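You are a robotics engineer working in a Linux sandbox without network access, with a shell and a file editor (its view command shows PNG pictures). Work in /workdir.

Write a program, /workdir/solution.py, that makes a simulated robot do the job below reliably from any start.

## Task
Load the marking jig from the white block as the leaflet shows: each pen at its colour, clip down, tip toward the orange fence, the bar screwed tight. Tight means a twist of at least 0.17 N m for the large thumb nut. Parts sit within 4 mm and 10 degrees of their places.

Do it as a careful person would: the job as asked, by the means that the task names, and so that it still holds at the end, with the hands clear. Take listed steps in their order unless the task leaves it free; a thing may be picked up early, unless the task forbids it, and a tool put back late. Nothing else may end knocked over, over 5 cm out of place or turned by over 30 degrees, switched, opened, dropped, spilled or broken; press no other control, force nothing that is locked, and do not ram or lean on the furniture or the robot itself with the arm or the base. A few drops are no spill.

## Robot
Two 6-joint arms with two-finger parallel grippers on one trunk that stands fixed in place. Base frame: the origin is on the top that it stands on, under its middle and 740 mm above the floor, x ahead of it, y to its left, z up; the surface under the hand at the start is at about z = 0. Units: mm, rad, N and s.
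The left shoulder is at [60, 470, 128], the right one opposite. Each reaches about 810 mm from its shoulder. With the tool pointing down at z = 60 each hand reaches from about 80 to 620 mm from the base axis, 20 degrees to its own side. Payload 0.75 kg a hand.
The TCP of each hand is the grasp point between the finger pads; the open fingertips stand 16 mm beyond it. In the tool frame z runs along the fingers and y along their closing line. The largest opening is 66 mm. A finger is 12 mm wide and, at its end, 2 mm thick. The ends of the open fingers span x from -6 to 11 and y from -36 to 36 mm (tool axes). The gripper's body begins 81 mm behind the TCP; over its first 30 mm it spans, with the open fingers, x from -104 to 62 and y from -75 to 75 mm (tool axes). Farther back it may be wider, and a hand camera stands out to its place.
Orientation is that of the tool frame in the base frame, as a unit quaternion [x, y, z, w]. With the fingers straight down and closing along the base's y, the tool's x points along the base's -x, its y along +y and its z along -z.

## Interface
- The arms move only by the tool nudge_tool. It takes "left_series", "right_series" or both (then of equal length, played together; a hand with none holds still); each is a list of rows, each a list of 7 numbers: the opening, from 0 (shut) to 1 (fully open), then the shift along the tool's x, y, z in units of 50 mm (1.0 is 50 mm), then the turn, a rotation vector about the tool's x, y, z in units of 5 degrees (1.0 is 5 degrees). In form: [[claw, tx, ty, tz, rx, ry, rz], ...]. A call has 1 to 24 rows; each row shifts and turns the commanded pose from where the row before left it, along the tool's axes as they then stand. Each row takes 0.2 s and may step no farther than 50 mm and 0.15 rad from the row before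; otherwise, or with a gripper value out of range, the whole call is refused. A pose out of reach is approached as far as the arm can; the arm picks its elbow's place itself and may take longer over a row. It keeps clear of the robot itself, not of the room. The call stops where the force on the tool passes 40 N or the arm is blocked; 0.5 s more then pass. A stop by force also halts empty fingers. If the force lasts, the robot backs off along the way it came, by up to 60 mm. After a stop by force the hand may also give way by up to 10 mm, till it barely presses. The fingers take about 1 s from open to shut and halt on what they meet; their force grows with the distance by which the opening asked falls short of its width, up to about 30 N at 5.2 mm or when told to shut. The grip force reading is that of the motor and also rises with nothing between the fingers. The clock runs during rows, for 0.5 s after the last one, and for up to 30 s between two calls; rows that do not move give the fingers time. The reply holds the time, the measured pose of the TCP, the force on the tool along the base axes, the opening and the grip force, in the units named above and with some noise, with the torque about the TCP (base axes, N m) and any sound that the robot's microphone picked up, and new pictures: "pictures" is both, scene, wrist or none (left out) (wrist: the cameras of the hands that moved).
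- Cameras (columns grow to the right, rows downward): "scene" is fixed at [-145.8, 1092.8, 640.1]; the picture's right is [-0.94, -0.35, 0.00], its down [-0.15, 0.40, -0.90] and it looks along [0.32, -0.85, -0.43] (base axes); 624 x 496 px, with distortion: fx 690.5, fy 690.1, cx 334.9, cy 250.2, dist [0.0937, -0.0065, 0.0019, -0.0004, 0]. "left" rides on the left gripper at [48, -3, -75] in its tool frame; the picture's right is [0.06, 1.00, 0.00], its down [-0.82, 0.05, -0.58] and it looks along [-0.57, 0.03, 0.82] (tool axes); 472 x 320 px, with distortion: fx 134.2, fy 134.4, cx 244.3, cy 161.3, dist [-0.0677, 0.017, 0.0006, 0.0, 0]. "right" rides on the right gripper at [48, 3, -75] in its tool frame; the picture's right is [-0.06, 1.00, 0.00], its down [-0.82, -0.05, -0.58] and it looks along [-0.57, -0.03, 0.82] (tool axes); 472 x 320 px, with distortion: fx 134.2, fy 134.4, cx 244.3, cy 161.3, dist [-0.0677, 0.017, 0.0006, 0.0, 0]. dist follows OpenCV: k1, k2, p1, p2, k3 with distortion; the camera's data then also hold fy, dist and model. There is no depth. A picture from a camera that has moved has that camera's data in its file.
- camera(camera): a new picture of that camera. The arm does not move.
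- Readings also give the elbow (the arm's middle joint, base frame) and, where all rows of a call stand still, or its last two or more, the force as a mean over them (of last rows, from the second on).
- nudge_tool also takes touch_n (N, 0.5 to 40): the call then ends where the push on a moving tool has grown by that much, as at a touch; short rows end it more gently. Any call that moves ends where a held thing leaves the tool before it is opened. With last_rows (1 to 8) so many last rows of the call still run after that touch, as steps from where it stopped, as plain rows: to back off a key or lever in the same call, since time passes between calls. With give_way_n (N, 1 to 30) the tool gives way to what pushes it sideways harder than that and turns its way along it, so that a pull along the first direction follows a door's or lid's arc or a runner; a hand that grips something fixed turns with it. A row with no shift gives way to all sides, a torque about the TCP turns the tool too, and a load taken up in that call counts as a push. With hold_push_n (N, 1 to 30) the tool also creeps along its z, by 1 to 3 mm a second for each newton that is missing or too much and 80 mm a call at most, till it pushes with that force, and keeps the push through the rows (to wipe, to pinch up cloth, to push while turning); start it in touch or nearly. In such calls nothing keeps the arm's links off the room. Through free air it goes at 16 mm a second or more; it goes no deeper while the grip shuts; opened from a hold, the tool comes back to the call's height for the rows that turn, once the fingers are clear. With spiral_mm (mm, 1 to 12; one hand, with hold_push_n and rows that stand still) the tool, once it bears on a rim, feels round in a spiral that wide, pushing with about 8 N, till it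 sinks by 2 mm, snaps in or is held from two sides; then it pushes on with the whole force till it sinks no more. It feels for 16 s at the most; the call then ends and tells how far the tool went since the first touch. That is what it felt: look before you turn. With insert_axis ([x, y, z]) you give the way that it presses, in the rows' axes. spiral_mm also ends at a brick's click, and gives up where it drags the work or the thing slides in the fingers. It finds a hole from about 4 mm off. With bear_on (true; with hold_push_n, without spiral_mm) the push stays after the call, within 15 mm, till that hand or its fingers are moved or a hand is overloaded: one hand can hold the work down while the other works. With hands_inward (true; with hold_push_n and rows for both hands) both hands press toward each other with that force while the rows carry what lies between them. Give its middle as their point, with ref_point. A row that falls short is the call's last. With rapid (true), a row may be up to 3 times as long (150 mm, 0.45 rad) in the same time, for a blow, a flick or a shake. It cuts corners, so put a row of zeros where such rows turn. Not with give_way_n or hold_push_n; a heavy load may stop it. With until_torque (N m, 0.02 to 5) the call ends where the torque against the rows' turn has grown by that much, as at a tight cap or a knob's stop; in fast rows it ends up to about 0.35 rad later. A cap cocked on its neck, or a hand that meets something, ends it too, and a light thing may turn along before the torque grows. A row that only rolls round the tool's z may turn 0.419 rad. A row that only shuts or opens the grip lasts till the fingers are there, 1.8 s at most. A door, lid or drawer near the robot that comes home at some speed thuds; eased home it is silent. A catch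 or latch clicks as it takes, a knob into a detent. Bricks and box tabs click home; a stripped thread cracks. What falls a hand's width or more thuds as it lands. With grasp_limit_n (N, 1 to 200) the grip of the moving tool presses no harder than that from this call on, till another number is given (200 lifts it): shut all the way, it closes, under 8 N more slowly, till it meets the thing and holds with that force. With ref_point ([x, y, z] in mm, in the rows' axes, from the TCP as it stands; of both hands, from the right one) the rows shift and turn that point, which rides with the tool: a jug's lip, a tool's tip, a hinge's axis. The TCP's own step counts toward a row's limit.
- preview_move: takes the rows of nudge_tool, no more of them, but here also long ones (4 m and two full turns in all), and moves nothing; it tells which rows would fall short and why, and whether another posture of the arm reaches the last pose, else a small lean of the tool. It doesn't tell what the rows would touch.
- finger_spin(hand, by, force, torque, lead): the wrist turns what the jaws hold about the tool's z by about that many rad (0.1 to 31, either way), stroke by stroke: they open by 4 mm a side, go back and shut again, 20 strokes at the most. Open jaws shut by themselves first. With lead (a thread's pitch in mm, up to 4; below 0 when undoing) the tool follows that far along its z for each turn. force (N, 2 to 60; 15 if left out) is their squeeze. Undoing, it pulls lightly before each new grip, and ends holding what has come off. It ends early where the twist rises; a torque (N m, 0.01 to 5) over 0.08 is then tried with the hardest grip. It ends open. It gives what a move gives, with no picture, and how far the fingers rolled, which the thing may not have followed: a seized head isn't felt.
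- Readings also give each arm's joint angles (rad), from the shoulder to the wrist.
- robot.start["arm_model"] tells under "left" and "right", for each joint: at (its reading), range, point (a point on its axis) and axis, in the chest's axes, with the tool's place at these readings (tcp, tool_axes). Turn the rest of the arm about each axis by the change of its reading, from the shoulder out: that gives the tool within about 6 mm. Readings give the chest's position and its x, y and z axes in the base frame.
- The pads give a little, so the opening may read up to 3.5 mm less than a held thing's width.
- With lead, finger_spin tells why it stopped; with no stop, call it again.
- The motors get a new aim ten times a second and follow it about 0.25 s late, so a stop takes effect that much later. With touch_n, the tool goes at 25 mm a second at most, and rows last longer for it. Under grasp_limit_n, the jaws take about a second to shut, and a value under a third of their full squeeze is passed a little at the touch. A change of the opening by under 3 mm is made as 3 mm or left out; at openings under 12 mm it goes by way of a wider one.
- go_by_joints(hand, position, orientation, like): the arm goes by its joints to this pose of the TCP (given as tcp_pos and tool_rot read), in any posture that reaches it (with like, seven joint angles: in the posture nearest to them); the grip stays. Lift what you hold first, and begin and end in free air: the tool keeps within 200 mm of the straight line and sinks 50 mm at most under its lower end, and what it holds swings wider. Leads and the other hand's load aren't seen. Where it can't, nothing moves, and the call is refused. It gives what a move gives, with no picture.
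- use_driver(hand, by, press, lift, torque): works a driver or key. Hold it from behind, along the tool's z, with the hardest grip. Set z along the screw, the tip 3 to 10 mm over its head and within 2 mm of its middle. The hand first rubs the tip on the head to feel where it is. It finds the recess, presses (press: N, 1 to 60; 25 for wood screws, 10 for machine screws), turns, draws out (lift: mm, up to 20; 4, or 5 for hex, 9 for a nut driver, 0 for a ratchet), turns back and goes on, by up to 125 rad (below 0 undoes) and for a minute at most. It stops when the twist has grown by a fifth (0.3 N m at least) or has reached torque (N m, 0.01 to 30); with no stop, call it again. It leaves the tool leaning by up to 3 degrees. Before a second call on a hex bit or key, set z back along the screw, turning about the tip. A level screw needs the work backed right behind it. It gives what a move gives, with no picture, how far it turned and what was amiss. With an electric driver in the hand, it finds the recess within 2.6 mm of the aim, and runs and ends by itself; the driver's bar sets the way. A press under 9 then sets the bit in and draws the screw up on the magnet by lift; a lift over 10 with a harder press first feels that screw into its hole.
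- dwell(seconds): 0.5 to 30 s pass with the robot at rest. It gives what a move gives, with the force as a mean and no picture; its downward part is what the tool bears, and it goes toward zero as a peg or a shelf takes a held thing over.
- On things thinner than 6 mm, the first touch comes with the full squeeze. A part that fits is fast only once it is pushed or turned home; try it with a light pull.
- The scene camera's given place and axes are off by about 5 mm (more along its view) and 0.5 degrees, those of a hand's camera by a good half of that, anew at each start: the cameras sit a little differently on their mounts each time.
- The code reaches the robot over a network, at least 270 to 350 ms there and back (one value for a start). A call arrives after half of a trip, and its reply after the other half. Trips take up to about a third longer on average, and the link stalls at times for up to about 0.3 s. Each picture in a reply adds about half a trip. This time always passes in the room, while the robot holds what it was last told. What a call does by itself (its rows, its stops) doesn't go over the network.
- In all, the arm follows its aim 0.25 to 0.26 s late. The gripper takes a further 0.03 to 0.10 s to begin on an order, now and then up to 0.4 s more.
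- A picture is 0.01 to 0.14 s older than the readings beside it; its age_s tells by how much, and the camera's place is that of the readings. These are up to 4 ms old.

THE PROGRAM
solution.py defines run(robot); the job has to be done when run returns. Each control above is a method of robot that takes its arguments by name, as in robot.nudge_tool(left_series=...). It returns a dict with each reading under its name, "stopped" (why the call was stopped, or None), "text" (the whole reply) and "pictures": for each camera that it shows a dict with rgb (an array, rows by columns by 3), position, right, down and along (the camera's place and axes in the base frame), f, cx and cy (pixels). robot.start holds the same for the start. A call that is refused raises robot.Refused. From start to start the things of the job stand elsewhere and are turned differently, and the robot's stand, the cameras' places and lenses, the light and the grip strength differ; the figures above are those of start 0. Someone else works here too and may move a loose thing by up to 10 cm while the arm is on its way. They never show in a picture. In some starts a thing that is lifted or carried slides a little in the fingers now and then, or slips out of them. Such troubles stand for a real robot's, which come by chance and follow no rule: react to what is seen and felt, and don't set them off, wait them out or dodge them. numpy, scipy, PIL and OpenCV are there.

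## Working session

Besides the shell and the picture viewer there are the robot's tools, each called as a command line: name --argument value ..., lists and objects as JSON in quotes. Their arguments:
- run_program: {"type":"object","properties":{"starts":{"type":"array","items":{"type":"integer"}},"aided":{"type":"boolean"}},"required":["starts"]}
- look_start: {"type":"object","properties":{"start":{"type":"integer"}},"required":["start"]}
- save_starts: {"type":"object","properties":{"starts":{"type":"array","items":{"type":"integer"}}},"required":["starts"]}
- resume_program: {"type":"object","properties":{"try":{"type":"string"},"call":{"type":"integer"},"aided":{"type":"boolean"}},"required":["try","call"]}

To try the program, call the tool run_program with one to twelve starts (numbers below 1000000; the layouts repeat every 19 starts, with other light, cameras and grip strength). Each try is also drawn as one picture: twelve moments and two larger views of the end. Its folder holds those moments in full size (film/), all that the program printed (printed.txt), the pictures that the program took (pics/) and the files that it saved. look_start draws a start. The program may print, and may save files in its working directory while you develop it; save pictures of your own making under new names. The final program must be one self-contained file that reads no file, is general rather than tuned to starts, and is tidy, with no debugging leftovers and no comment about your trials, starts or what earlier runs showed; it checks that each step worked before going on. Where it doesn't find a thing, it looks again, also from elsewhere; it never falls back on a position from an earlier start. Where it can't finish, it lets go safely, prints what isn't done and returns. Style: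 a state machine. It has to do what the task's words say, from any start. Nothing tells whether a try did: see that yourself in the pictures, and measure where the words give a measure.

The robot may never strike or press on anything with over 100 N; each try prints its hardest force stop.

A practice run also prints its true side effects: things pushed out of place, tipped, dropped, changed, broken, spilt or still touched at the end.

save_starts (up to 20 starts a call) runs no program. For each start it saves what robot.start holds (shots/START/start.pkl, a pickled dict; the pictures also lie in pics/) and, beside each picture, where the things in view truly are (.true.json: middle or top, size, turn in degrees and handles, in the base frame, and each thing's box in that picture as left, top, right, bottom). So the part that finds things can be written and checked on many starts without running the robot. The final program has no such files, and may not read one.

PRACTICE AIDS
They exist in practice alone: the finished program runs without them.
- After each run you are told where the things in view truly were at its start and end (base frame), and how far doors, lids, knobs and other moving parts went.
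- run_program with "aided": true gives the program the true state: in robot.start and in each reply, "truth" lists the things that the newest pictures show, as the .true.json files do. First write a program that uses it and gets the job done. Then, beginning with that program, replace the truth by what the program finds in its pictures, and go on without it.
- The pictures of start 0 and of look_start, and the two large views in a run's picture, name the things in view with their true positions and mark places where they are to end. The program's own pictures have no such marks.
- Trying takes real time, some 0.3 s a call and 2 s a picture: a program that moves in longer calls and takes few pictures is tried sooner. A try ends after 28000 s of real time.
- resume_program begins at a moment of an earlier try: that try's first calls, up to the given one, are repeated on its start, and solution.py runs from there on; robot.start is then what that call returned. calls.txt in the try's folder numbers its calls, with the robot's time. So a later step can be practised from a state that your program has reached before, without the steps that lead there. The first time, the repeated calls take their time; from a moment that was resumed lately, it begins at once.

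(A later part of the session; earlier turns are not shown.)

```bash
cd /workdir && cat src/c_arm.py src/e_grips.py
```

```text
# ----------------------------------------------------------------------------- the arms

SHOULDER = np.array([60.0, 470, 128])
JOINT_POINTS = np.array([[0, 0, 0], [0, 0, 0], [59.55, 0, 300], [59.55, 0, 500], [59.55, 0, 600], [59.55, 0, 705]])
STRETCHED_TCP = np.array([59.55, 0, 799.8])
MOVING_JOINTS = [0, 1, 3, 4, 5, 6]
JOINT_LOW = np.array([-3.03, -1.79, 0.06, -3.03, -1.81, -3.03])
JOINT_HIGH = np.array([3.03, 1.2, 3.08, 3.03, 2.18, 3.03])
FULL_OPENING = 66.0
CAMERA_MOUNTS = {"left": Pose((47.58, -2.75, -74.49), turn((-0.4898, -0.4612, 1.4597))),
                 "right": Pose((47.62, 2.89, -75.85), turn((-0.469, -0.4977, 1.5746)))}
# One finger in the tool frame, y counted from its pad: sharp edges of its outline, and all that it hides.
FINGER_EDGES = [((9.91, 2.65, 11.54), (16.99, 20.87, -26.44), 14), ((1.07, -0.01, 15.98), (6.99, 0.16, 16.45), 3),
                ((-22.83, 6.05, -43.39), (-2.13, 0.27, 12.54), 20), ((25.36, 17.45, -43.83), (25.66, 22.73, -43.68), 4)]
FINGER_OUTLINE = np.array([(-0.9, 0, 15.8), (9, 0.2, 16.6), (18.4, 24.5, -34), (26, 25.4, -43.6), (26, 26, -50),
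                           (22, 27, -57), (20, 28, -69), (0, 28, -85), (-25, 0, -85), (-25.3, 3, -58), (-25.3, 6.7, -50)])


def lattice(corners, gap=12.0):
    """Points about `gap` apart on all lines between these corners."""
    corners = np.asarray(corners, float)
    points = np.vstack([np.linspace(a, b, int(np.linalg.norm(a - b) / gap) + 2)
                        for i, a in enumerate(corners) for b in corners[:i]])
    return points[np.unique((points / (0.6 * gap)).round(), axis=0, return_index=True)[1]]


def block_points(xs, ys, zs):
    return lattice([(x, y, z) for x in xs for y in ys for z in zs], 20)


FINGER_POINTS = np.vstack([lattice([(-1, 0, 16), (9, 0, 16), (9, 2, 16), (-1, 2, 16), (18, 25, -34), (-20, 22, -36)], 7),
                           block_points((-25, 26), (5, 27), (-43, -70))])
HAND_POINTS = np.vstack([block_points((-25, 25), (-75, 75), (-72, -105)), block_points((46, 66), (-12, 12), (-74, -94)),
                         block_points((-108, -50), (-21, 21), (-95, -138)), block_points((-30, 30), (-30, 30), (-110, -225))])
POLE = [post(0, 0, 53, (0, 52), "black"), post(0, 0, 43, (52, 115), "black"),
        Prism([25 * heading(k * np.pi / 4) + Z * 100 for k in range(8)], np.array([-200, 0, 600]), "black")]


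def hand_points(opening):
    finger = FINGER_POINTS + Y * opening / 2
    return np.vstack([finger, finger * (1, -1, 1), HAND_POINTS])


class Chain:
    """Kinematics of one arm in the base frame."""

    def __init__(self, side):
        self.sign = -1 if side == "left" else 1
        self.shoulder = SHOULDER * (1, -self.sign, 1)
        self.axes = np.array([Z * self.sign, Y, Y, Z * self.sign, Y, Z * self.sign])

    def links(self, q):
        """Pose of the tool, and a point on each joint's axis with that axis."""
        link, points, axes = Pose(self.shoulder), [], []
        for axis, point, angle in zip(self.axes, JOINT_POINTS, q):
            points.append(link.outer(point))
            axes.append(link.R @ axis)
            rotation = turn(axis * angle)
            link = link @ Pose(point - rotation @ point, rotation)
        return link @ Pose(STRETCHED_TCP), np.array(points), np.array(axes)

    def tool(self, q):
        return self.links(q)[0]

    def jacobian(self, q):
        tool, points, axes = self.links(q)
        return np.vstack([np.cross(axes, tool.p - points).T, axes.T])

    def joints(self, tool):
        """Joint angles for this pose, with the elbow up and the wrist bent down; None if it is too far."""
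        wrist = tool.outer((0, 0, -199.8)) - self.shoulder
        upper, kink = np.hypot(59.55, 300), np.arctan2(59.55, 300)
        bend = (wrist @ wrist - upper ** 2 - 300 ** 2) / (600 * upper)
        if abs(bend) > 0.995:
            return None
        bend, bearing = np.arccos(bend), np.arctan2(wrist[1], wrist[0])
        lift = (np.arctan2(np.hypot(*wrist[:2]), wrist[2]) - kink
                - np.arctan2(300 * np.sin(bend), upper + 300 * np.cos(bend)))
        forearm = turn(Z * bearing) @ turn(Y * (lift + bend + kink))
        a, b, c = Rotation.from_matrix(forearm.T @ tool.R).as_euler("ZYZ")
        return np.array([self.sign * bearing, lift, bend + kink, self.sign * a, b, self.sign * c])


def joint_gap(a, b):
    """Roughly how far the hand moves between two sets of joint angles."""
    return np.linalg.norm((a - b) * (450, 450, 400, 200, 220, 100))


def find_way(start, goal, clear, lifts):
    """Corners of a clear way in joint space: from either end grows a tree, first straight up, then at random."""
    chance = np.random.default_rng(0)
    low = np.maximum(np.minimum(start, goal) - (0.2, 0.6, 0.6, 0.3, 0.4, 0.1), JOINT_LOW)
    high = np.minimum(np.maximum(start, goal) + (0.2, 0.1, 0.1, 0.3, 0.4, 0.1), JOINT_HIGH)
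    trees = [[start]], [[goal]]
    way = [start, goal] if clear(start, goal) else None
    for k in range(1200):
        if way:
            break
        own, other, seeds = trees[k % 2], trees[1 - k % 2], lifts[k % 2]
        wish = seeds[k // 2] if k // 2 < len(seeds) and seeds[k // 2] is not None else chance.uniform(low, high)
        branch = min(own, key=lambda path: joint_gap(path[-1], wish))
        node = branch[-1] + (wish - branch[-1]) * min(1, 150 / joint_gap(branch[-1], wish))
        if clear(branch[-1], node):
            own.append(branch + [node])
            back = min(other, key=lambda path: joint_gap(path[-1], node))
            if clear(node, back[-1]):
                way = (own[-1] + back[::-1])[::1 - 2 * (k % 2)]
    for _ in range(2 if way and len(way) > 2 else 0):
        rest, way = [way[0]] + [q for a, b in zip(way, way[1:]) for q in ((a + b) / 2, b)], []
        while rest:
            far = next((k for k in range(len(rest) - 1, 0, -1) if clear(way[0], rest[k])), 0) if way else 0
            way, rest = [rest[far]] + way, rest[far + 1:]
    return way


class Arm:
    """An arm that learns from its camera where it truly is, and from its readings how it trails its aim."""

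    STRAY = spread(0.9, 0.25)       # what fixed joint offsets leave unexplained

    def __init__(self, robot, side, station):
        self.robot, self.side, self.station, self.chain = robot, side, station, Chain(side)
        self.note(robot.start)
        self.aim = self.q.copy()
        self.opening = self.width
        self.mount = CAMERA_MOUNTS[side]
        # Shift of the base, offsets of the six joints, and the stray of the tool near the last picture.
        self.error = np.zeros(15)
        self.error_cov = np.diag(np.r_[150, 150, 3, 0.3, [0.05] * 5, [0] * 6] ** 2)
        self.error_cov[9:, 9:] = self.STRAY
        self.seen_at = self.q.copy()
        self.oriented = self.located = False    # whether any picture, and the last one, showed where the station is
        self.friction = np.array([[-0.0025, -0.085, -0.013, -0.003, -0.008, -0.003],
                                  [0.0025, 0.0, 0.005, 0.003, 0.003, 0.003]])
        self.direction = np.zeros(6)
        self.foot_radius = 102                  # how far the hand keeps from the axis of either arm's foot
        self.load, self.held = None, None       # the thing in the fingers, and its pose in the tool frame

    def call(self, control, **arguments):
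        try:
            return getattr(self.robot, control)(**arguments)
        except self.robot.Refused as refusal:
            raise Trouble(f"{control} was refused: {refusal}") from refusal

    def note(self, reply):
        self.q = np.array(reply[self.side + "_joint angles"])[MOVING_JOINTS]
        read = Pose(reply[self.side + "_tcp_pos"], Rotation.from_quat(reply[self.side + "_tool_rot"]).as_matrix())
        jacobian = self.chain.jacobian(self.q)[:3]
        self.q += np.linalg.solve(jacobian.T @ jacobian + 300 ** 2 * np.eye(6),
                                  jacobian.T @ (read.p - self.chain.tool(self.q).p))
        self.width = reply[self.side + "_gripper_width"]
        self.reply = reply

    # ---- where the tool truly is

    def nearness(self, q):
        return np.exp(-np.linalg.norm(q - self.seen_at) / 1.2)

    def pose(self, q=None):
        q = self.q if q is None else q
        return self.chain.tool(q + self.error[3:9]).moved(self.error[:3]).nudged(self.error[9:] * self.nearness(q))

    def solve(self, pose):
        """The joint readings at which the tool truly has this pose; None if there are none."""
        stray = np.zeros(6)
        for _ in range(3):
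            q = self.chain.joints(pose.nudged(-stray).moved(-self.error[:3]))
            if q is None:
                return None
            q = q - self.error[3:9]
            stray = self.error[9:] * self.nearness(q)
        return q if (q > JOINT_LOW).all() and (q < JOINT_HIGH).all() else None

    def picture(self):
        """A new picture, posed in the tool frame, with the fingers masked."""
        camera = Camera(self.call("camera", camera=self.side)["pictures"][self.side]).at(self.mount)
        for side in (1, -1):
            camera.hide((FINGER_OUTLINE + Y * self.width / 2) * (1, side, 1), 3)
        camera.hide([(0, -90, -69), (0, 90, -69), (0, 90, -110), (0, -90, -110)])
        return camera

    def fit_mount(self, camera):
        """Finds where the camera sits on the hand from the outline of the fingers."""
        points, directions = [], []
        for start, end, count in FINGER_EDGES:
            for side in (1, -1):
                points += list((np.linspace(start, end, count) + Y * self.width / 2) * (1, side, 1))
                directions += [np.subtract(start, end) * (side, 1, side)] * count
        points, directions = np.array(points), np.array(directions)
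        self.mount = locate_camera(camera.at(CAMERA_MOUNTS[self.side]),
                                   lambda seen, _: Edges(seen, points, directions, np.ones_like(points)),
                                   spread(2.5, 0.25), 30)[0].pose

    def sensitivity(self):
        """How the camera's pose changes with each part of the error."""
        lever = np.eye(6)
        lever[:3, 3:] = np.cross(np.eye(3), self.pose().R @ self.mount.p).T
        return lever @ np.hstack([np.eye(6)[:, :3], self.chain.jacobian(self.q + self.error[3:9]), np.eye(6)])

    def forget(self):
        """Lets the stray fade by how far the arm has gone since the last picture."""
        fade = np.r_[np.ones(9), np.full(6, 0.95 * self.nearness(self.q))]
        self.error, self.error_cov = self.error * fade, self.error_cov * np.outer(fade, fade)
        self.error_cov[9:, 9:] += (1 - fade[-1] ** 2) * self.STRAY
        self.seen_at = self.q.copy()

    def learn(self, camera, cov):
        """Iterated Kalman update of the error from a located camera."""
        before = self.error.copy()
        for _ in range(4):
            slopes = self.sensitivity()
            gain = self.error_cov @ slopes.T @ np.linalg.inv(slopes @ self.error_cov @ slopes.T + cov)
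            self.error = before + gain @ (camera.pose.minus(self.pose() @ self.mount) + slopes @ (self.error - before))
        self.error_cov = self.error_cov - gain @ slopes @ self.error_cov

    def look(self):
        """Takes a picture, corrects the arm by the station in it, and returns it posed in the station frame."""
        camera = self.picture()
        plain = camera.mask
        for prism in self.carried():
            camera.hide_prism(prism)
        self.forget()
        camera = camera.at(self.pose() @ self.mount)
        if not self.oriented:
            located, match = self.station.find(camera)
        else:
            slopes = self.sensitivity()
            located, match = self.station.locate(camera, 3 * slopes @ self.error_cov @ slopes.T + spread(0.5, 0.15), 16)
        self.located = match.count >= 50 and match.good >= 0.5
        trace(self, camera, located, match)
        if self.located:
            self.oriented = True
            self.learn(located, 2 * match.cov + spread(0.12, 0.03))
        camera = camera.at(self.pose() @ self.mount)
        camera.mask = plain
        return camera

    # ---- moving

    def trail(self, q, direction):
        """How far the aim must lead each joint that moves in this direction."""
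        reach = np.hypot(*(self.chain.tool(q).outer((0, 0, -100)) - self.chain.shoulder)[:2]) / 1000
        scale = np.array([1, reach, 1, 1, 1, 1])
        return np.where(direction > 0, self.friction[1], np.where(direction < 0, self.friction[0], 0)) * scale, scale

    def rows(self, aims):
        """Rows of nudge_tool that lead the aim through these joint angles."""
        rows, last = [], self.chain.tool(self.aim)
        for aim in aims:
            pose = self.chain.tool(aim)
            step = (last.inverse() @ pose).minus(Pose(np.zeros(3)))
            rows.append([min(self.opening / FULL_OPENING, 1), *(step[:3] / 50), *(step[3:] / (5 * DEG))])
            last = pose
        return [[float(value) for value in row] for row in rows]

    def strides(self, a, b):
        """How many rows it takes from one aim to the next."""
        step = self.chain.tool(b).minus(self.chain.tool(a))
        return int(max(np.linalg.norm(step[:3]) / 46, np.linalg.norm(step[3:]) / 0.14)) + 1

    def nudge(self, rows, aim, **options):
        """Runs rows that end at this aim; tells whether they ran to their end. Only a twist may stop them."""
        self.note(self.call("nudge_tool", **{self.side + "_series": rows}, **options))
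        stopped = self.reply["stopped"]
        if "out of reach" in self.reply["text"]:
            stopped = f"the {self.side} hand fell short of its aim"
            self.foot_radius += 6
        self.aim = (self.q if stopped else aim).copy()
        trace_move(self, aim)
        if stopped and not ("until_torque" in options and "torque" in stopped):
            self.wake()
            raise Trouble(stopped)
        return not stopped

    def send(self, aims, **options):
        aims = [q for a, b in zip([self.aim] + aims, aims) for q in np.linspace(a, b, self.strides(a, b) + 1)[1:]]
        for first in range(0, len(aims), 24):
            part = aims[first:first + 24]
            self.nudge(self.rows(part), part[-1], **options)

    def lead(self, path):
        """The aims that take the joints along a path, each leading by the friction that it meets."""
        aims, last, lead = [], self.q, self.aim - self.q
        for q in path:
            moving = np.abs(q - last) > 0.0004
            self.direction = np.where(moving, np.sign(q - last), self.direction)
            lead = np.where(moving, self.trail(q, self.direction)[0], lead)
            aims.append(q + lead)
            last = q
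        return aims

    def paced(self, corners, pace):
        """Joint angles row by row along straight lines in joint space, easing in and out."""
        fine = np.vstack([corners[0]] + [np.linspace(a, b, 9)[1:] for a, b in zip(corners, corners[1:])])
        poses = [self.chain.tool(q) for q in fine]
< truncated lines 298-317 >
...    self.send(aims + aims[-1:])
        scale = self.trail(self.q, self.direction)[1]
        telling = (path[-1] - path[max(len(path) - 6, 0)]) * self.direction > 0.012
        for j in np.flatnonzero(telling & (np.abs(self.q - path[-1]) < 0.03)):
            row = int(self.direction[j] > 0)
            self.friction[row, j] += 0.15 * ((self.aim[j] - self.q[j]) / scale[j] - self.friction[row, j])

    def carried(self):
        return self.load.prisms(self.held) if self.load else []

    def outline(self):
        """Points on the hand and its load in the tool frame."""
        return np.vstack([hand_points(max(self.opening, self.width))] + [lattice(p.corners, 8) for p in self.carried()])

    def obstacles(self, but=None):
        """All that the hand must keep off; a pen that is missing may stand in any free hole."""
        body = POLE + [post(SHOULDER[0], y, self.foot_radius - slimmer, (0, top), "black")
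                       for y in (SHOULDER[1], -SHOULDER[1]) for slimmer, top in ((0, 110), (40, 170))]
        prisms = self.station.obstacles(but) + [prism.placed(Pose(self.error[:3])) for prism in body]
        if len(self.station.all("pen")) + bool(self.load and self.load.kind == "pen") < len(HOLES):
            prisms += [prism.placed(standing(hole, 0)) for hole in self.station.free_holes() for prism in SHAPES["pen"]]
        return Solids(prisms)

    def ease(self, *poses):
        """How far the joints stay from their limits and from awkward postures at these poses."""
        qs = [self.solve(pose) for pose in poses]
        if any(q is None for q in qs):
            return -1.0
        qs = np.array(qs)
        return min((qs - JOINT_LOW).min(), (JOINT_HIGH - qs).min(), qs[:, 2].min() - 0.5, qs[:, 4].min() - 0.3)

    def swing(self, pose, pace=40):
        """Goes to this pose by the joints, on a way that keeps the hand and its load clear."""
        goal, obstacles, points = self.reach(pose), self.obstacles(), self.outline()
        ends = [self.pose().outer(points), pose.outer(points)]
        spare = [np.minimum(obstacles.clearance(end), 4) - 1 for end in ends]

        def clear(a, b):
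            for q in np.linspace(a, b, int(joint_gap(a, b) / 14) + 2)[::-1]:
                there = self.pose(q).outer(points)
                needed = np.min([room + 0.15 * np.linalg.norm(there - end, axis=1) for room, end in zip(spare, ends)], 0)
                if (obstacles.clearance(there) < np.minimum(needed, 22)).any():
                    return False
            return True

        lifts = [[self.solve(end.moved(Z * rise)) for rise in (20, 45, 80, 120)] for end in (self.pose(), pose)]
        way = find_way(self.q, goal, clear, lifts)
        if way is None:
            raise Trouble(f"the {self.side} hand finds no clear way to {pose.p.round()}")
        self.travel(way[1:], pace)

    def slide(self, pose, pace=15):
        """Goes to this pose in a straight line."""
        start = self.pose()
        step = pose.minus(start)
        count = int(np.linalg.norm(step * (1, 1, 1, 150, 150, 150)) / 25) + 1
        self.travel([self.reach(start.nudged(step * (k + 1) / count)) for k in range(count)], pace)

    def settle(self, pose, within=(1.0, 1.0, 1.5), degrees=(1.2, 1.2, 1.2), tries=6):
        """Nudges the tool until it is this near to the pose, along and about the station's axes."""
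        goal, weights = self.reach(pose), 1 / np.r_[within, np.multiply(degrees, DEG)]
        for _ in range(tries):
            miss = pose.minus(self.pose())
            if (np.abs(miss * weights) < 1).all():
                break
            slopes = self.chain.jacobian(self.q) * weights[:, None]
            step = np.linalg.solve(slopes.T @ slopes + np.eye(6) / 0.03 ** 2, slopes.T @ (miss * weights))
            needed = np.linalg.norm(slopes * step, axis=0) > 0.35
            direction = np.where(needed, np.sign(step), self.direction)
            fresh = self.q + step + self.trail(goal, direction)[0]
            pushed = np.where(direction > 0, np.maximum(fresh, self.aim + 0.5 * step), np.minimum(fresh, self.aim + 0.5 * step))
            aim = np.where(needed, pushed, self.aim)
            self.direction = direction
            self.send([aim, aim])
            trace_settle(self, pose, miss)

    def wake(self):
        """Rises a little by go_by_joints, which makes the aim known."""
        self.aim = self.q - (0, 0.04, 0, 0, 0, 0)
        tool = self.chain.tool(self.aim)
        self.note(self.call("go_by_joints", hand=self.side, position=tool.p.tolist(), like=np.insert(self.aim, 2, 0).tolist(),
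                            orientation=Rotation.from_matrix(tool.R).as_quat().tolist()))

    def roll(self, angle, stride, **options):
        """Rolls the tool about its own z; tells whether it got there."""
        count = int(abs(angle) / stride) + 1
        row = [self.opening / FULL_OPENING, 0, 0, 0, 0, 0, float(angle / count / (5 * DEG))]
        for first in range(0, count, 24):
            rows = [row] * min(24, count - first)
            if not self.nudge(rows, self.aim + np.eye(6)[5] * self.chain.sign * angle * len(rows) / count, **options):
                return False
        return True

    def overlook(self, target, distance):
        """Looks at the target from this far, as nearly from above as the arm can; None if it cannot."""
        away = unit((target - self.error[:3] - self.chain.shoulder) * (1, 1, 0))
        obstacles, points = self.obstacles(), self.outline()
        for tilt in np.arange(0, 37, 12) * DEG:
            for front in (-X, Y, -Y):
                axes = Pose.from_axes(target, front, away * np.sin(tilt) - Z * np.cos(tilt))
                pose = axes @ Pose(-self.mount.p - Z * distance)
                if self.ease(pose) > 0.08 and obstacles.clearance(pose.outer(points)).min() > 15:
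                    self.swing(pose)
                    return self.look()
        return None

    # ---- holding

    def shut(self, width, force=200):
        """Shuts the fingers on a thing that should be this wide."""
        self.opening = 0
        self.send([self.aim] * 2, grasp_limit_n=force)
        if abs(self.width - width) > 3.5:
            raise Trouble(f"the {self.side} fingers shut to {self.width} mm instead of {width}")

    def open(self, opening):
        self.opening = opening
        self.send([self.aim] * 2)

    def take(self, thing, held):
        self.station.things.remove(thing)
        self.load, self.held, thing.seat = thing, held, None

    def leave(self, opening, pose, seat=None):
        """Lets go of the load, which then has this pose."""
        self.open(opening)
        thing, self.load = self.load, None
        thing.pose, thing.seat = pose, seat
        self.station.things.append(thing)


# ----------------------------------------------------------------------------- ways to hold things

DOWN = Pose.from_axes((0, 0, 0), -X, -Z).R
PAD = np.array([3.5, 0, 10])        # the point between the fingertips that holds the bar
PEN_OPENING, NUT_DEPTH = 26.0, 11.5


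def rotation(axis, angle):
    return Pose((0, 0, 0), turn(axis * angle))


def over(place, z, front, point=1.5 * X):
    """Pose of the tool pointing down at this height, with its x at this heading and this point of it over the place."""
    return Pose.from_axes(place + Z * z, heading(front), -Z) @ Pose(-point * (1, 1, 0))


def pen_grip(roll):
    """Pose in the tool frame of a pen that is held from the side, with its clip away from the hand."""
    pen = Pose.from_axes(PAD, Z, np.array([np.cos(30 * DEG), 0, np.sin(30 * DEG)]))
    return pen @ Pose(6 * Z) @ rotation(Z, roll)


def bar_grip(way, shift, slant, lean):
    """Pose of the tool in the bar's frame: shifted and slanted along the bar, and leaning across it."""
    axes = Pose.from_axes((0, 0, 0), way * Y, way * Y * np.sin(slant) - Z * np.cos(slant))
    return Pose((0, shift, 3.5)) @ rotation(Y, lean) @ axes @ Pose(-PAD)


def roomy(obstacles, opening, pose, room=0.3):
    return obstacles.clearance(pose.outer(hand_points(opening))).min() > room


def slot_roll(arm, slot):
    """How far the hand has to lean about a pen to reach this slot with it."""
    for roll in np.array([0, 5, 10, 15, 20]) * DEG:
        place = lying(slot) @ pen_grip(roll).inverse()
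        if arm.ease(place, place.moved(Z * 50)) > 0.08:
            break
    return roll


def slot_view(arm, slot):
    """Pose of the tool from which its camera looks down on a pen in this slot."""
    return lying(slot).moved(Z * 40) @ pen_grip(slot_roll(arm, slot)).inverse()


def plan_pen(arm, pen, slot):
    """The grip that gets this pen from its hole into the slot, and the heading that its clip needs for it."""
    obstacles, hole, roll = arm.obstacles(but=pen), pen.seat[1], slot_roll(arm, slot)
    options = []
    for offset in np.array([0, -10, 10, -20, 20, -30]) * DEG:
        way = (90 if hole < 5 else 270) * DEG + offset
        grasp = standing(hole, way) @ pen_grip(0).inverse()
        poses = [grasp, grasp.moved(Z * 55), grasp @ Pose(-35 * Z)]
        if all(roomy(obstacles, PEN_OPENING, pose, 2) for pose in poses):
            options.append((min(arm.ease(*poses), 0.12), -abs(offset), way))
    if not options or max(options)[0] < 0.02:
        raise Trouble(f"no grip for the pen in hole {hole}")
    return pen_grip(roll), max(options)[2] - roll


def plan_bar(arms, bar):
    """The arm, the grip and the opening that get the bar onto the studs, and its pose there."""
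    seat = Pose(BAR_SEAT) @ rotation(Z, 0 if bar.pose.R[1, 1] > 0 else np.pi)
    options = []
    for arm in arms:
        obstacles, away = arm.obstacles(but=bar), arm.chain.sign * seat.R[1, 1]
        for shift, slant, lean, opening in itertools.product((0, -12, 12, -24, 24, -36, 36), (30, 20, 10, 40),
                                                             (0, -7, 7, -14, 14, -21, 21), (36, 30)):
            cost = abs(shift) / 8 + abs(slant - 30) / 10 + abs(lean) / 7 + (36 - opening) / 6
            options.append((cost, arm, obstacles, (away, shift, slant * DEG, lean * DEG), opening))
    for _, arm, obstacles, style, opening in sorted(options, key=lambda option: option[0]):
        grasp, place = bar.pose @ bar_grip(*style), seat @ bar_grip(*style[:3], 0)
        if (arm.ease(grasp, grasp.moved(Z * 70), place, place.moved(Z * 50)) > 0.08
                and roomy(obstacles, opening, grasp) and roomy(obstacles, opening + 4, grasp.moved(Z * 8))):
            return arm, style, opening, seat
    raise Trouble("no grip for the bar")


def plan_nut(own, other, nut):
    """The arm, pose and opening that take the nut, and whether that grip is straight enough to screw it on."""
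    axis, options = nut.pose.R[:, 2], []
    fronts = [heading(a) for a in np.arange(0, 360, 15) * DEG] if abs(axis[2]) > 0.7 else [axis, -axis]
    styles = [(own, True, 0, NUT_DEPTH)] if axis[2] > 0.9 else []
    styles += itertools.product((own, other), [False], range(-45, 46, 15), (NUT_DEPTH, 14))
    for (arm, straight, tilt, depth), front in itertools.product(styles, fronts):
        axes = Pose.from_axes(nut.pose.p, front, -Z) @ rotation(Y, tilt * DEG)
        pose = axes @ Pose((0 if straight else -3, 0, -depth))
        ease = arm.ease(pose, pose @ Pose(-40 * Z))
        cost = np.arccos(np.clip(-axis @ axes.R[:, 2], -1, 1)) / (15 * DEG) + depth / 3 + 0.2 * front[0] - 10 * straight
        if ease > 0.06:
            options += [(cost - 2 * min(ease, 0.4) - opening / 10, arm, pose, opening, straight) for opening in (44, 36, 32)]
    obstacles = {arm: arm.obstacles(but=nut) for arm in (own, other)}
    for _, arm, pose, opening, straight in sorted(options, key=lambda option: option[0]):
        if roomy(obstacles[arm], opening, pose) and roomy(obstacles[arm], opening + 5, pose.moved(Z * 3)):
            return arm, pose, opening, straight
    raise Trouble(f"no grip for the nut at {nut.pose.p.round()}")


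def plan_handover(giver, taker):
    """Where the giver sets its nut down so that the taker can take it: the tool's pose, and the nut's afterwards."""
    obstacles, corners = giver.obstacles(), np.vstack([prism.corners for prism in giver.carried()])
    spots = [np.array([x, y, 0.0]) for x in (135, 160) for y in range(-200, 201, 20)]
    spots = [spot for spot in spots if obstacles.clearance(spot + 34 * np.array([X, -X, Y, -Y, 0 * X]) + 8 * Z).min() > 6]
    options, here = [], giver.pose().p
    for spot, angle, tilt in itertools.product(spots, np.arange(0, 360, 30) * DEG, range(-50, 51, 10)):
        axes = Pose.from_axes(spot, heading(angle), -Z) @ rotation(Y, tilt * DEG)
        lean = np.arccos(np.clip((axes @ giver.held).R[2, 2], -1, 1)) / DEG
        cost = min(lean, 60 + abs(lean - 90))
        if lean < 22 or abs(lean - 90) < 22:
            pose = axes @ Pose(-giver.held.p)
            pose = pose.moved(Z * (0.5 - pose.outer(corners)[:, 2].min()))
            options.append((cost + 0.1 * abs(tilt) + 0.02 * np.linalg.norm(spot - here), spot, pose, lean < 22))
    reach = {tuple(spot): taker.ease(Pose(spot + 19 * Z, DOWN), Pose(spot + 60 * Z, DOWN)) for spot in spots}
    options = [(cost - 40 * min(giver.ease(pose), reach[tuple(spot)], 0.4), spot, pose, stands)
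               for cost, spot, pose, stands in options]
    for _, spot, pose, stands in sorted(options, key=lambda option: option[0]):
        if min(giver.ease(pose, pose.moved(Z * 40)), reach[tuple(spot)]) > 0.06 and roomy(obstacles, 40, pose, 0):
            return pose, upright(spot) if stands else Pose(spot + 12.5 * Z, (pose @ giver.held).R)
    raise Trouble("no place to set the nut down")


def plan_stray(arm, pen):
    """The grip and the opening with which this arm can take a pen that lies anywhere."""
    obstacles, level = arm.obstacles(but=pen), Pose.from_axes(pen.pose.p, -Z, pen.pose.R[:, 2])
    options = itertools.product((0, 15, -15, 30, -30), (0, -12, 12, -24), (0, 2.5, 4.5), (PEN_OPENING, 20, 17))
    for roll, shift, rise, opening in sorted(options, key=lambda o: abs(o[0]) / 15 + abs(o[1]) / 10 + o[2] / 3 - o[3] / 6):
        grip = pen_grip(0) @ Pose((rise, 0, shift))
        grasp = level @ rotation(Z, roll * DEG) @ grip.inverse()
        if arm.ease(grasp, grasp.moved(Z * 40)) > 0.05 and roomy(obstacles, opening, grasp, 0):
            return grasp, grip, opening
    raise Trouble(f"no grip for the {pen.colour} pen at {pen.pose.p.round()}")


def plan_return(arm):
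    """A free hole for the held pen, and the heading at which the arm can stand it there."""
    obstacles = arm.obstacles()
    for hole in reversed(arm.station.free_holes()):
        for way in (270 if hole >= 5 else 70) * DEG + np.array([0, -10, 10]) * DEG:
            pose = standing(hole, way) @ arm.held.inverse()
            poses = [pose, pose.moved(Z * 55), pose @ Pose(-35 * Z)]
            if arm.ease(*poses) > 0.02 and all(roomy(obstacles, PEN_OPENING, pose, 2) for pose in poses):
                return hole, way
    raise Trouble("no hole within reach")
```

```bash
cd /workdir && sed -n 292,322p src/c_arm.py; cat src/d_sight.py
```

```text
        return aims

    def paced(self, corners, pace):
        """Joint angles row by row along straight lines in joint space, easing in and out."""
        fine = np.vstack([corners[0]] + [np.linspace(a, b, 9)[1:] for a, b in zip(corners, corners[1:])])
        poses = [self.chain.tool(q) for q in fine]
        steps = np.array([b.minus(a) for a, b in zip(poses, poses[1:])])
        cost = np.max([np.linalg.norm(steps[:, :3], axis=1) / pace, np.abs(np.diff(fine, axis=0)).max(1) / 0.15,
                       np.linalg.norm(steps[:, 3:], axis=1) / 0.125], axis=0)
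        cost = np.r_[0, np.cumsum(cost + 1e-9)]
        count = int(np.ceil(cost[-1])) + 2
        speed = np.minimum(np.minimum(np.arange(count) + 1, np.arange(count, 0, -1)), 2.5)
        marks = np.cumsum(speed) / speed.sum() * cost[-1]
        return np.array([np.interp(marks, cost, joint) for joint in fine.T]).T

    def reach(self, pose):
        q = self.solve(pose)
        if q is None:
            raise Trouble(f"the {self.side} hand cannot reach {pose.p.round()}")
        return q

    def travel(self, corners, pace=30):
        """Goes through these joint angles and learns the friction from where it comes to rest."""
        path = self.paced([self.q] + list(corners), pace)
        aims = self.lead(path)
        self.send(aims + aims[-1:])
        scale = self.trail(self.q, self.direction)[1]
        telling = (path[-1] - path[max(len(path) - 6, 0)]) * self.direction > 0.012
        for j in np.flatnonzero(telling & (np.abs(self.q - path[-1]) < 0.03)):
            row = int(self.direction[j] > 0)
            self.friction[row, j] += 0.15 * ((self.aim[j] - self.q[j]) / scale[j] - self.friction[row, j])


# ----------------------------------------------------------------------------- seeing the loose things

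class Plan:
    """A picture laid flat on a level plane, as balanced colours in cells that run along x and y."""

    def __init__(self, camera, z, xs, ys, cell):
        self.cell = cell
        self.points = np.stack(np.meshgrid(np.arange(*xs, cell), np.arange(*ys, cell), [z], indexing="ij"), -1)[:, :, 0]
        colours, self.visible = camera.read(camera.project(self.points))
        self.colours = np.maximum(colours / balanced(camera), 0.01).astype(np.float32)
        self.glare = np.clip((colours[..., 1] - 232) / 15, 0, 1)

    def mean(self, values, inner, outer):
        """Mean of the values in a ring about each cell."""
        steps = np.arange(-int(outer / self.cell), int(outer / self.cell) + 1) * self.cell
        radii = np.hypot(steps[:, None], steps)
        ring = ((radii >= inner) & (radii <= outer)).astype(np.float32)
        return cv2.filter2D(values.astype(np.float32), -1, ring / ring.sum())

    def roundness(self, values, radius):
        """For each cell, the share of a circle about it across which the values rise outwards."""
        slopes = np.array(np.gradient(cv2.GaussianBlur(values, None, 0.4 / self.cell), self.cell))
        slopes /= np.hypot(np.linalg.norm(slopes, axis=0), 0.03)
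        steps = np.arange(-int(radius / self.cell) - 3, int(radius / self.cell) + 4) * self.cell
        outward = np.array(np.meshgrid(steps, steps, indexing="ij")) / radius
        ring = np.abs(np.linalg.norm(outward, axis=0) - 1) * radius < 0.4
        return sum(cv2.filter2D(slope, -1, part * ring / ring.sum()) for slope, part in zip(slopes, outward))

    def stripe(self, values, length, width):
        """Score and pose (y along it) of the stripe of this size that stands out most from what lies around it."""
        size = int(np.hypot(*values.shape))
        middle, best = np.array(values.shape) / 2, (-np.inf, None)
        signed = ((values - 0.3) * self.visible).astype(np.float32)
        for yaw in np.arange(-90, 90, 2) * DEG:
            axes = turn(Z * yaw)[:2, :2]
            warp = np.c_[axes, middle - axes @ (size / 2, size / 2)][::-1][:, [1, 0, 2]]
            turned = cv2.warpAffine(signed, warp, (size, size), flags=cv2.INTER_LINEAR | cv2.WARP_INVERSE_MAP)
            inside, around = (cv2.blur(turned, (int(length / self.cell + more) | 1, int(width / self.cell + more) | 1))
                              for more in (0, 8))
            score = 1.7 * inside - around
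            cell = np.array(np.unravel_index(score.argmax(), score.shape))
            if score.max() > best[0]:
                offset = (middle + axes @ (cell - size / 2)) * self.cell
                best = score.max(), Pose(self.points[0, 0] + np.r_[offset, 0], turn(Z * yaw))
        return best

    def sketch(self, eye, prisms):
        """The colours that these prisms should give, painted from the lowest to the highest."""
        colours = np.ones_like(self.colours)
        for prism in sorted(prisms, key=lambda prism: prism.corners[:, 2].max()):
            flat = eye + (prism.corners - eye) * (eye - self.points[0, 0])[2] / np.maximum(eye[2] - prism.corners[:, 2:], 10)
            cells = ((flat - self.points[0, 0])[:, 1::-1] / self.cell).round().astype(np.int32)
            cv2.fillConvexPoly(colours, cv2.convexHull(cells), np.divide(PAINT[prism.paint], PAINT["table"]).tolist())
        return colours


def colour_name(colour, dark):
    """Name of a balanced colour; one without a tint is black below this brightness."""
    r, g, b = colour / colour.max()
    strengths = dict(red=r - max(g, b), green=g - max(r, b), blue=b - max(r, g))
    name = max(strengths, key=strengths.get)
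    return name if strengths[name] > 0.13 else "black" if colour.mean() < dark else "grey"


def plain_colour(camera, solids, points, dark):
    """Name of the colour at those points that are in plain view; None if they are few."""
    colours, visible = camera.read(camera.project(points))
    sight = points - camera.pose.p
    clear = (visible > 0) & (solids.cast(camera.pose.p, unit(sight))[0] > np.linalg.norm(sight, axis=1) - 4)
    return colour_name(np.median(colours[clear], 0) / balanced(camera), dark) if clear.sum() >= 10 else None


def strip_colour(camera, solids, slot):
    points = np.array([(STRIP_X + dx, SLOT_Y[slot] + dy, PLATE_TOP) for dx in (-3, 0, 3) for dy in (-5, -2, 2, 5)])
    return plain_colour(camera, solids, points, 0.6)


def barrel_colour(camera, solids, hole):
    front = unit((camera.pose.p - HOLES[hole]) * (1, 1, 0))
    points = np.array([HOLES[hole] + Z * z + 5.4 * front + side * np.cross(Z, front)
                       for z in range(56, 126, 3) for side in (-2, 0, 2)])
    return plain_colour(camera, solids, points, 0.34)


def pen_top(camera, hole):
    """Middle of a standing pen's top, seen from right above, and for each degree about it how much a clip
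    darkens the block there; None if there is no pen."""
    x, y, _ = HOLES[hole]
    plan = Plan(camera, PEN_SHOULDER_Z, (x - 18, x + 18), (y - 18, y + 18), 0.25)
    score = plan.roundness(plan.colours.mean(-1), PEN_RADIUS) * (np.linalg.norm(plan.points[..., :2] - (x, y), axis=-1) < 9)
    if score.max() < 0.6:
        return None
    middle = plan.points[np.unravel_index(score.argmax(), score.shape)]
    ring = np.array([[middle + radius * heading(angle * DEG) for angle in range(360)] for radius in np.arange(7.2, 9.1, 0.3)])
    profile = gaussian_filter1d(camera.read(camera.project(ring))[0].mean((0, 2)), 4, mode="wrap")
    return middle, np.minimum(np.roll(profile, 22), np.roll(profile, -22)) / profile - 1


def rough_nuts(camera):
    """Places of the brass-coloured spots of a nut's size, the clearest first."""
    plan = Plan(camera, 12, (-60, 505), (-420, 420), 2.0)
    r, g, b = np.moveaxis(plan.colours, -1, 0)
    hue = (g - b) / np.maximum(r - b, 0.01)
    brass = (r - b > 0.3 * r) & (r > 0.25) & (hue > 0.58) & (hue < 1.2) & (plan.visible > 0)
    below = camera.pose.p + (plan.points - camera.pose.p) * camera.pose.p[2] / (camera.pose.p[2] - 12)
    on_tape = brass & (np.abs(below[..., 1] - np.mean(TAPE_Y)) < 12)
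    if on_tape.any():
        brass &= ~on_tape | (hue < max(np.median(hue[on_tape]), 0.8) - 0.05)
    score, places = plan.mean(brass, 0, 12), []
    while score.max() > 0.55:
        place = plan.points[np.unravel_index(score.argmax(), score.shape)]
        distances = np.linalg.norm(plan.points - place, axis=-1)
        places.append(plan.points[brass & (distances < 17)].mean(0))
        score[distances < 24] = 0
    return places


def nut_plan(camera, top):
    """The level plane about a nut's top, how yellow it is in each cell, and the cells near its middle."""
    plan = Plan(camera, top[2], (top[0] - 27, top[0] + 27), (top[1] - 27, top[1] + 27), 0.3)
    r, _, b = np.moveaxis(plan.colours, -1, 0)
    return plan, np.clip(((r - b) / r - 0.08) / 0.3, 0, 1), np.linalg.norm(plan.points - top, axis=-1) < 10


def nut_hole(camera, top):
    """Middle of the hole in a nut whose top is near this point and at its height; None if it does not show.

    The top may mirror the lamp, so glare counts as brass."""
    plan, yellow, near = nut_plan(camera, top)
    chroma = plan.colours[..., 0] - plan.colours[..., 2] * (1 - 0.55 * plan.glare)
    brass = (plan.mean(np.maximum(yellow, plan.glare), 5, 10) > 0.7) & (plan.mean(yellow, 0, 16) > 0.1)
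    sure = near & brass & (plan.roundness(chroma, 3.1) > 0.55)
    depth = sure * (1 - plan.mean(chroma, 0, 3.1) / np.maximum(plan.mean(chroma, 4, 6), 0.05))
    return plan.points[depth > 0.9 * depth.max()].mean(0) if depth.max() > 0.15 else None


def nut_is_flipped(camera, hole):
    """Whether a slanted view shows the narrow collar about this hole, rather than the wide head."""
    plan, yellow, _ = nut_plan(camera, hole)
    rim = np.linalg.norm(plan.points - hole - 10.9 * unit((hole - camera.pose.p) * (1, 1, 0)), axis=-1) < 0.8
    print("   rim", np.maximum(yellow, plan.glare)[rim].mean().round(2))
    return np.maximum(yellow, plan.glare)[rim].mean() < 0.6


def nut_on_stud(camera, stud):
    """Height of the middle of the nut on this stud, from where a slanted view shows its hole; None if there is none."""
    hole = nut_hole(camera, stud + Z * (NUT_HALF + (NUT_STARTED_Z + NUT_HOME_Z) / 2))
    if hole is None:
        return None
    sight = (hole - camera.pose.p) / np.linalg.norm((hole - camera.pose.p)[:2])
    top = hole + sight * ((stud - hole)[:2] @ sight[:2])
    return top[2] - NUT_HALF if np.linalg.norm((top - stud)[:2]) < 1.8 else None


def nut_from_above(camera, place, solids):
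    """Pose of the nut near this place: upright if its hole shows, else on its side by the step of its outline."""
    floor = np.median(solids.heights(place + 5 * np.array([0 * X, X, -X, Y, -Y])))
    top = camera.pose.p + (place - camera.pose.p) * (floor + 15 - camera.pose.p[2]) / (place - camera.pose.p)[2]
    hole = nut_hole(camera, top)
    if hole is not None:
        return Pose(hole - Z * NUT_HALF)
    plan, yellow, near = nut_plan(camera, top)
    offsets, best = plan.points[35:-34, 35:-34] - top, (0.15, None)
    for angle in np.arange(0, 360, 4) * DEG:
        along, across = offsets @ heading(angle), np.abs(offsets @ heading(angle + np.pi / 2))
        shape = ((np.abs(along) < 7.5) & (across < np.where(along > -3.5, 12.5, 8.3))).astype(np.float32)
        score = near * cv2.filter2D(yellow - 0.6, -1, shape / shape.sum())
        if score.max() > best[0]:
            middle = plan.points[np.unravel_index(score.argmax(), score.shape)] - Z * 2.5
            best = score.max(), Pose.from_axes(middle, Z, heading(angle))
    return best[1]


def rough_bar(camera, z):
    """Pose of the long dark stripe at about this height; None if there is none."""
    plan = Plan(camera, z, (130, 560), (-440, 330), 3.0)
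    score, pose = plan.stripe(np.clip((0.52 - plan.colours.max(-1)) / 0.15, 0, 1), 320, 20)
    return pose if score > 0.55 else None


def at_rest(pose, solids, length, radius):
    """The pose of a rod (y along it) with the height and slope at which it lies on what is under it."""
    steps = np.linspace(-length / 2, length / 2, 80)
    heights = np.max([solids.heights(pose.outer(steps[:, None] * Y + side * X)) for side in (-4, 0, 4)], 0)
    slope = min(np.linspace(-0.5, 0.5, 201), key=lambda slope: (heights - slope * steps).max() + abs(slope))
    across = np.cross(pose.R[:, 1], Z)
    middle = np.r_[pose.p[:2], (heights - slope * steps).max() + radius]
    return Pose.from_axes(middle, across, np.cross(across, np.cross(Z, across) + Z * slope))


def locate_bar(camera, pose, others, lengthways=4.0):
    """Corrects the pose of the bar where it lies; None if it is not there."""
    solids = Solids(others)
    for share, reach in ((1, 16), (0.4, 8)):
        pose = at_rest(pose, solids, 316, BAR_HALF)
        prior = own_spread(pose, (4 * share, lengthways * share, 0.5), (0.2, 0.2, 1.5 * share))
        pose, match = locate_thing(camera, BAR, pose, others, prior, reach)
    print("   bar", pose.p, match.count, round(match.good, 2))
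    return at_rest(pose, solids, 316, BAR_HALF) if match.count > 30 and match.good > 0.55 else None


def own_spread(pose, shift, angle):
    """Covariance of a pose from deviations along and about its own axes."""
    axes = np.kron(np.eye(2), pose.R)
    return axes @ spread(shift, angle) @ axes.T


def facing(camera, pose):
    """The pen's pose rolled so that its x axis points away from the camera."""
    return Pose.from_axes(pose.p, pose.p - camera.pose.p, pose.R[:, 2])


def pen_edges(camera, pose, colour):
    """The outline of a pen, the ends of its barrel and the dots on its back."""
    rows = []       # point, direction, and 1 or -1 where it gets brighter towards the tip or the button
    for (z0, r0), (z1, r1), count in (((-54, 5.9), (8, 5.9), 16), ((8, 5.7), (49, 5.7), 12),
                                      ((53, 4.9), (68, 1.8), 10), ((-68, 2.7), (-62, 2.7), 3)):
        rows += [(0, side * r, z, 0, side * (r1 - r0), z1 - z0, 0) for side in (1, -1)
                 for z, r in np.linspace((z0, r0), (z1, r1), count)]
    ends = 4 if colour == "grey" else 16
    for z, radius, width, count, sign in ((50.5, 5.7, 0.7, ends, 1), (-55.7, 5.9, 0.7, ends, -1),
                                          (70.3, 0.5, 1, 4, 0), (-70, 2.7, 0.5, 4, 0)):
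        rows += [(-radius * np.cos(a), radius * np.sin(a), z, np.sin(a), np.cos(a), 0, sign) for a in np.linspace(-width, width, count)]
    rows += [(-5.9, 0, z - 2 * sign, 0, 1, 0, sign) for z in 11.1 + 10.3 * np.arange(4) for sign in (1, -1)]
    rows, pose = np.array(rows), facing(camera, pose)
    edges = Edges(camera, pose.outer(rows[:, :3]), rows[:, 3:6] @ pose.R.T)
    forward = ((camera.project(edges.points + pose.R[:, 2]) - edges.pixels) * edges.across).sum(1)
    edges.contrast = (np.sign(forward) * rows[:, 6])[:, None] * np.ones(3)
    return edges.subset(camera.read(edges.pixels)[1] > 0)


def locate_pen(camera, pose, colour, across, along, pitch):
    """Corrects a pen's place and direction, searching first sideways and then lengthways."""
    def fit(start, shift, angle, reach):
        def view(step, _):
            return pen_edges(camera, start.nudged(step), colour), start.nudged(step).p

        match = Match(view, own_spread(facing(camera, start), shift, angle), reach)
        return start.nudged(match.step), match

    depth, fits = 0.3 * along, []
    for side in (pose, fit(pose, (0.1, across, 0.1), (across, 0.1, 0.01), 12)[0]):
        for start in (side, fit(side, (depth, 0.2, along), (0.2, pitch, 0.01), 24)[0]):
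            fits.append(fit(start, (depth, across, along), (across, pitch, 0.01), 0))
    return max(fits, key=lambda fit: fit[1].good - 0.02 * np.linalg.norm(fit[0].p - pose.p) / along)


def pen_in_slot(camera, slot, colour):
    """Pose of the pen at this slot (None if none shows), and whether it lies deep in it."""
    pose, match = locate_pen(camera, lying(slot), colour, 1.5, 3, 1)
    miss = pose.minus(lying(slot))
    print("   seat", slot, miss / [1, 1, 1, DEG, DEG, DEG], round(match.good, 2), colour, lying_colour(camera, pose))
    if match.good < 0.55:
        return None, False
    return pose, (np.abs(miss) < (3.4, 1.6, 2.8, 1, 2.2 * DEG, 1.4 * DEG)).all()


def rough_pens(camera, prisms, middle, span):
    """Poses (y along them) of the stripes of a pen's size that the known prisms do not explain, the clearest first."""
    plan = Plan(camera, 20, (middle[0] - span, min(middle[0] + span, 520)), (middle[1] - span, middle[1] + span), 1.5)
    sketch, near = plan.sketch(camera.pose.p, prisms), np.ones((5, 5))
    low, high = cv2.erode(sketch, near), cv2.dilate(sketch, near)
    odd = np.maximum(0.45 * low - plan.colours, plan.colours - 1.25 * high).max(-1) / 0.1
    tinted = (np.ptp(plan.colours, axis=-1) - np.ptp(sketch, axis=-1)) / plan.colours.max(-1)
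    tinted *= cv2.dilate(np.ptp(sketch, axis=-1), near) < 0.25
    shade = plan.colours.mean(-1)
    ribbed = np.ptp([cv2.erode(shade, near), cv2.dilate(shade, near)], axis=0) / cv2.dilate(shade, near)
    ribbed *= cv2.dilate((high - low).max(-1), near) < 0.05
    values, poses = np.clip(np.max([odd, (tinted - 0.2) / 0.2, (ribbed - 0.12) / 0.2], 0), 0, 1), []
    while len(poses) < 3:
        score, pose = plan.stripe(values, 120, 11)
        print("   stripe", round(score, 2), pose.p, round(np.arctan2(*pose.R[1::-1, 1]) / DEG))
        if score < 0.15:
            break
        poses.append(pose)
        values[(np.abs(pose.inner(plan.points)[..., :2]) < (12, 75)).all(-1)] = 0
    return poses


def find_pen(camera, stripe, colour, solids):
    """Pose of the pen that lies about along this stripe, whichever way it points; None if there is none."""
    fits = []
    for way in (Y, -Y):
        pose = at_rest(stripe, solids, 116, PEN_RADIUS) @ Pose.from_axes((0, 0, 0), -Z, way)
        for across, along, pitch in ((4, 12, 4), (1.5, 4, 2)):
            pose, match = locate_pen(camera, pose, colour, across, along, pitch)
        fits.append((match.good * (match.count > 60), pose))
    good, pose = max(fits, key=lambda fit: fit[0])
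    print("   pen", colour, [round(g, 2) for g, _ in fits], pose.p, pose.R[:, 2], lying_colour(camera, pose))
    return pose if good > 0.6 else None


def lying_colour(camera, pose):
    points = facing(camera, pose).outer([(-5.5, side, z) for z in range(-48, 5, 4) for side in (-3.5, -2, 2, 3.5)])
    colours, visible = camera.read(camera.project(points))
    return colour_name(np.median(colours[visible > 0], 0) / balanced(camera), 0.34) if visible.sum() >= 10 else None


def locate_easel(camera, others):
    """Pose of the leaflet's easel, by the outline of the bright sheet; None if that is not clear."""
    camera = copy.copy(camera)
    for prism in others + [box((300, 478), (-140, 140), (15, 16), "white"), box((300, 456), (205, 305), (47, 48), "white")]:
        camera.hide_prism(prism, 2)
    corners = np.array([(0, -210, 1), (0, 210, 1), (193, 210, 265), (193, -210, 265), (0, -210, 1)])
    points = np.vstack([np.linspace(a, b, 42)[1:-1] for a, b in zip(corners, corners[1:])])
    directions = np.repeat(np.diff(corners, axis=0), 40, 0)

    def fit(start):
        def view(step, _):
            pose = start.nudged(step)
            edges = Edges(camera, pose.outer(points), directions @ pose.R.T)
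            inward = camera.project(pose.outer(0.99 * points + 0.01 * points.mean(0))) - edges.pixels
            edges.contrast = np.sign((inward * edges.across).sum(1))[:, None] * np.array([1, 0.8, -0.3])
            return edges.subset(camera.read(edges.pixels)[1] > 0), pose.p

        match = Match(view, spread((14, 30, 1), (0.3, 0.5, 3)), 30)
        return start.nudged(match.step), match

    pose, match = max((fit(Pose((505, y, 0))) for y in (-20, 20, 60, 100, 140)), key=lambda found: found[1].good)
    return pose if match.good > 0.55 and match.count > 50 else None
```

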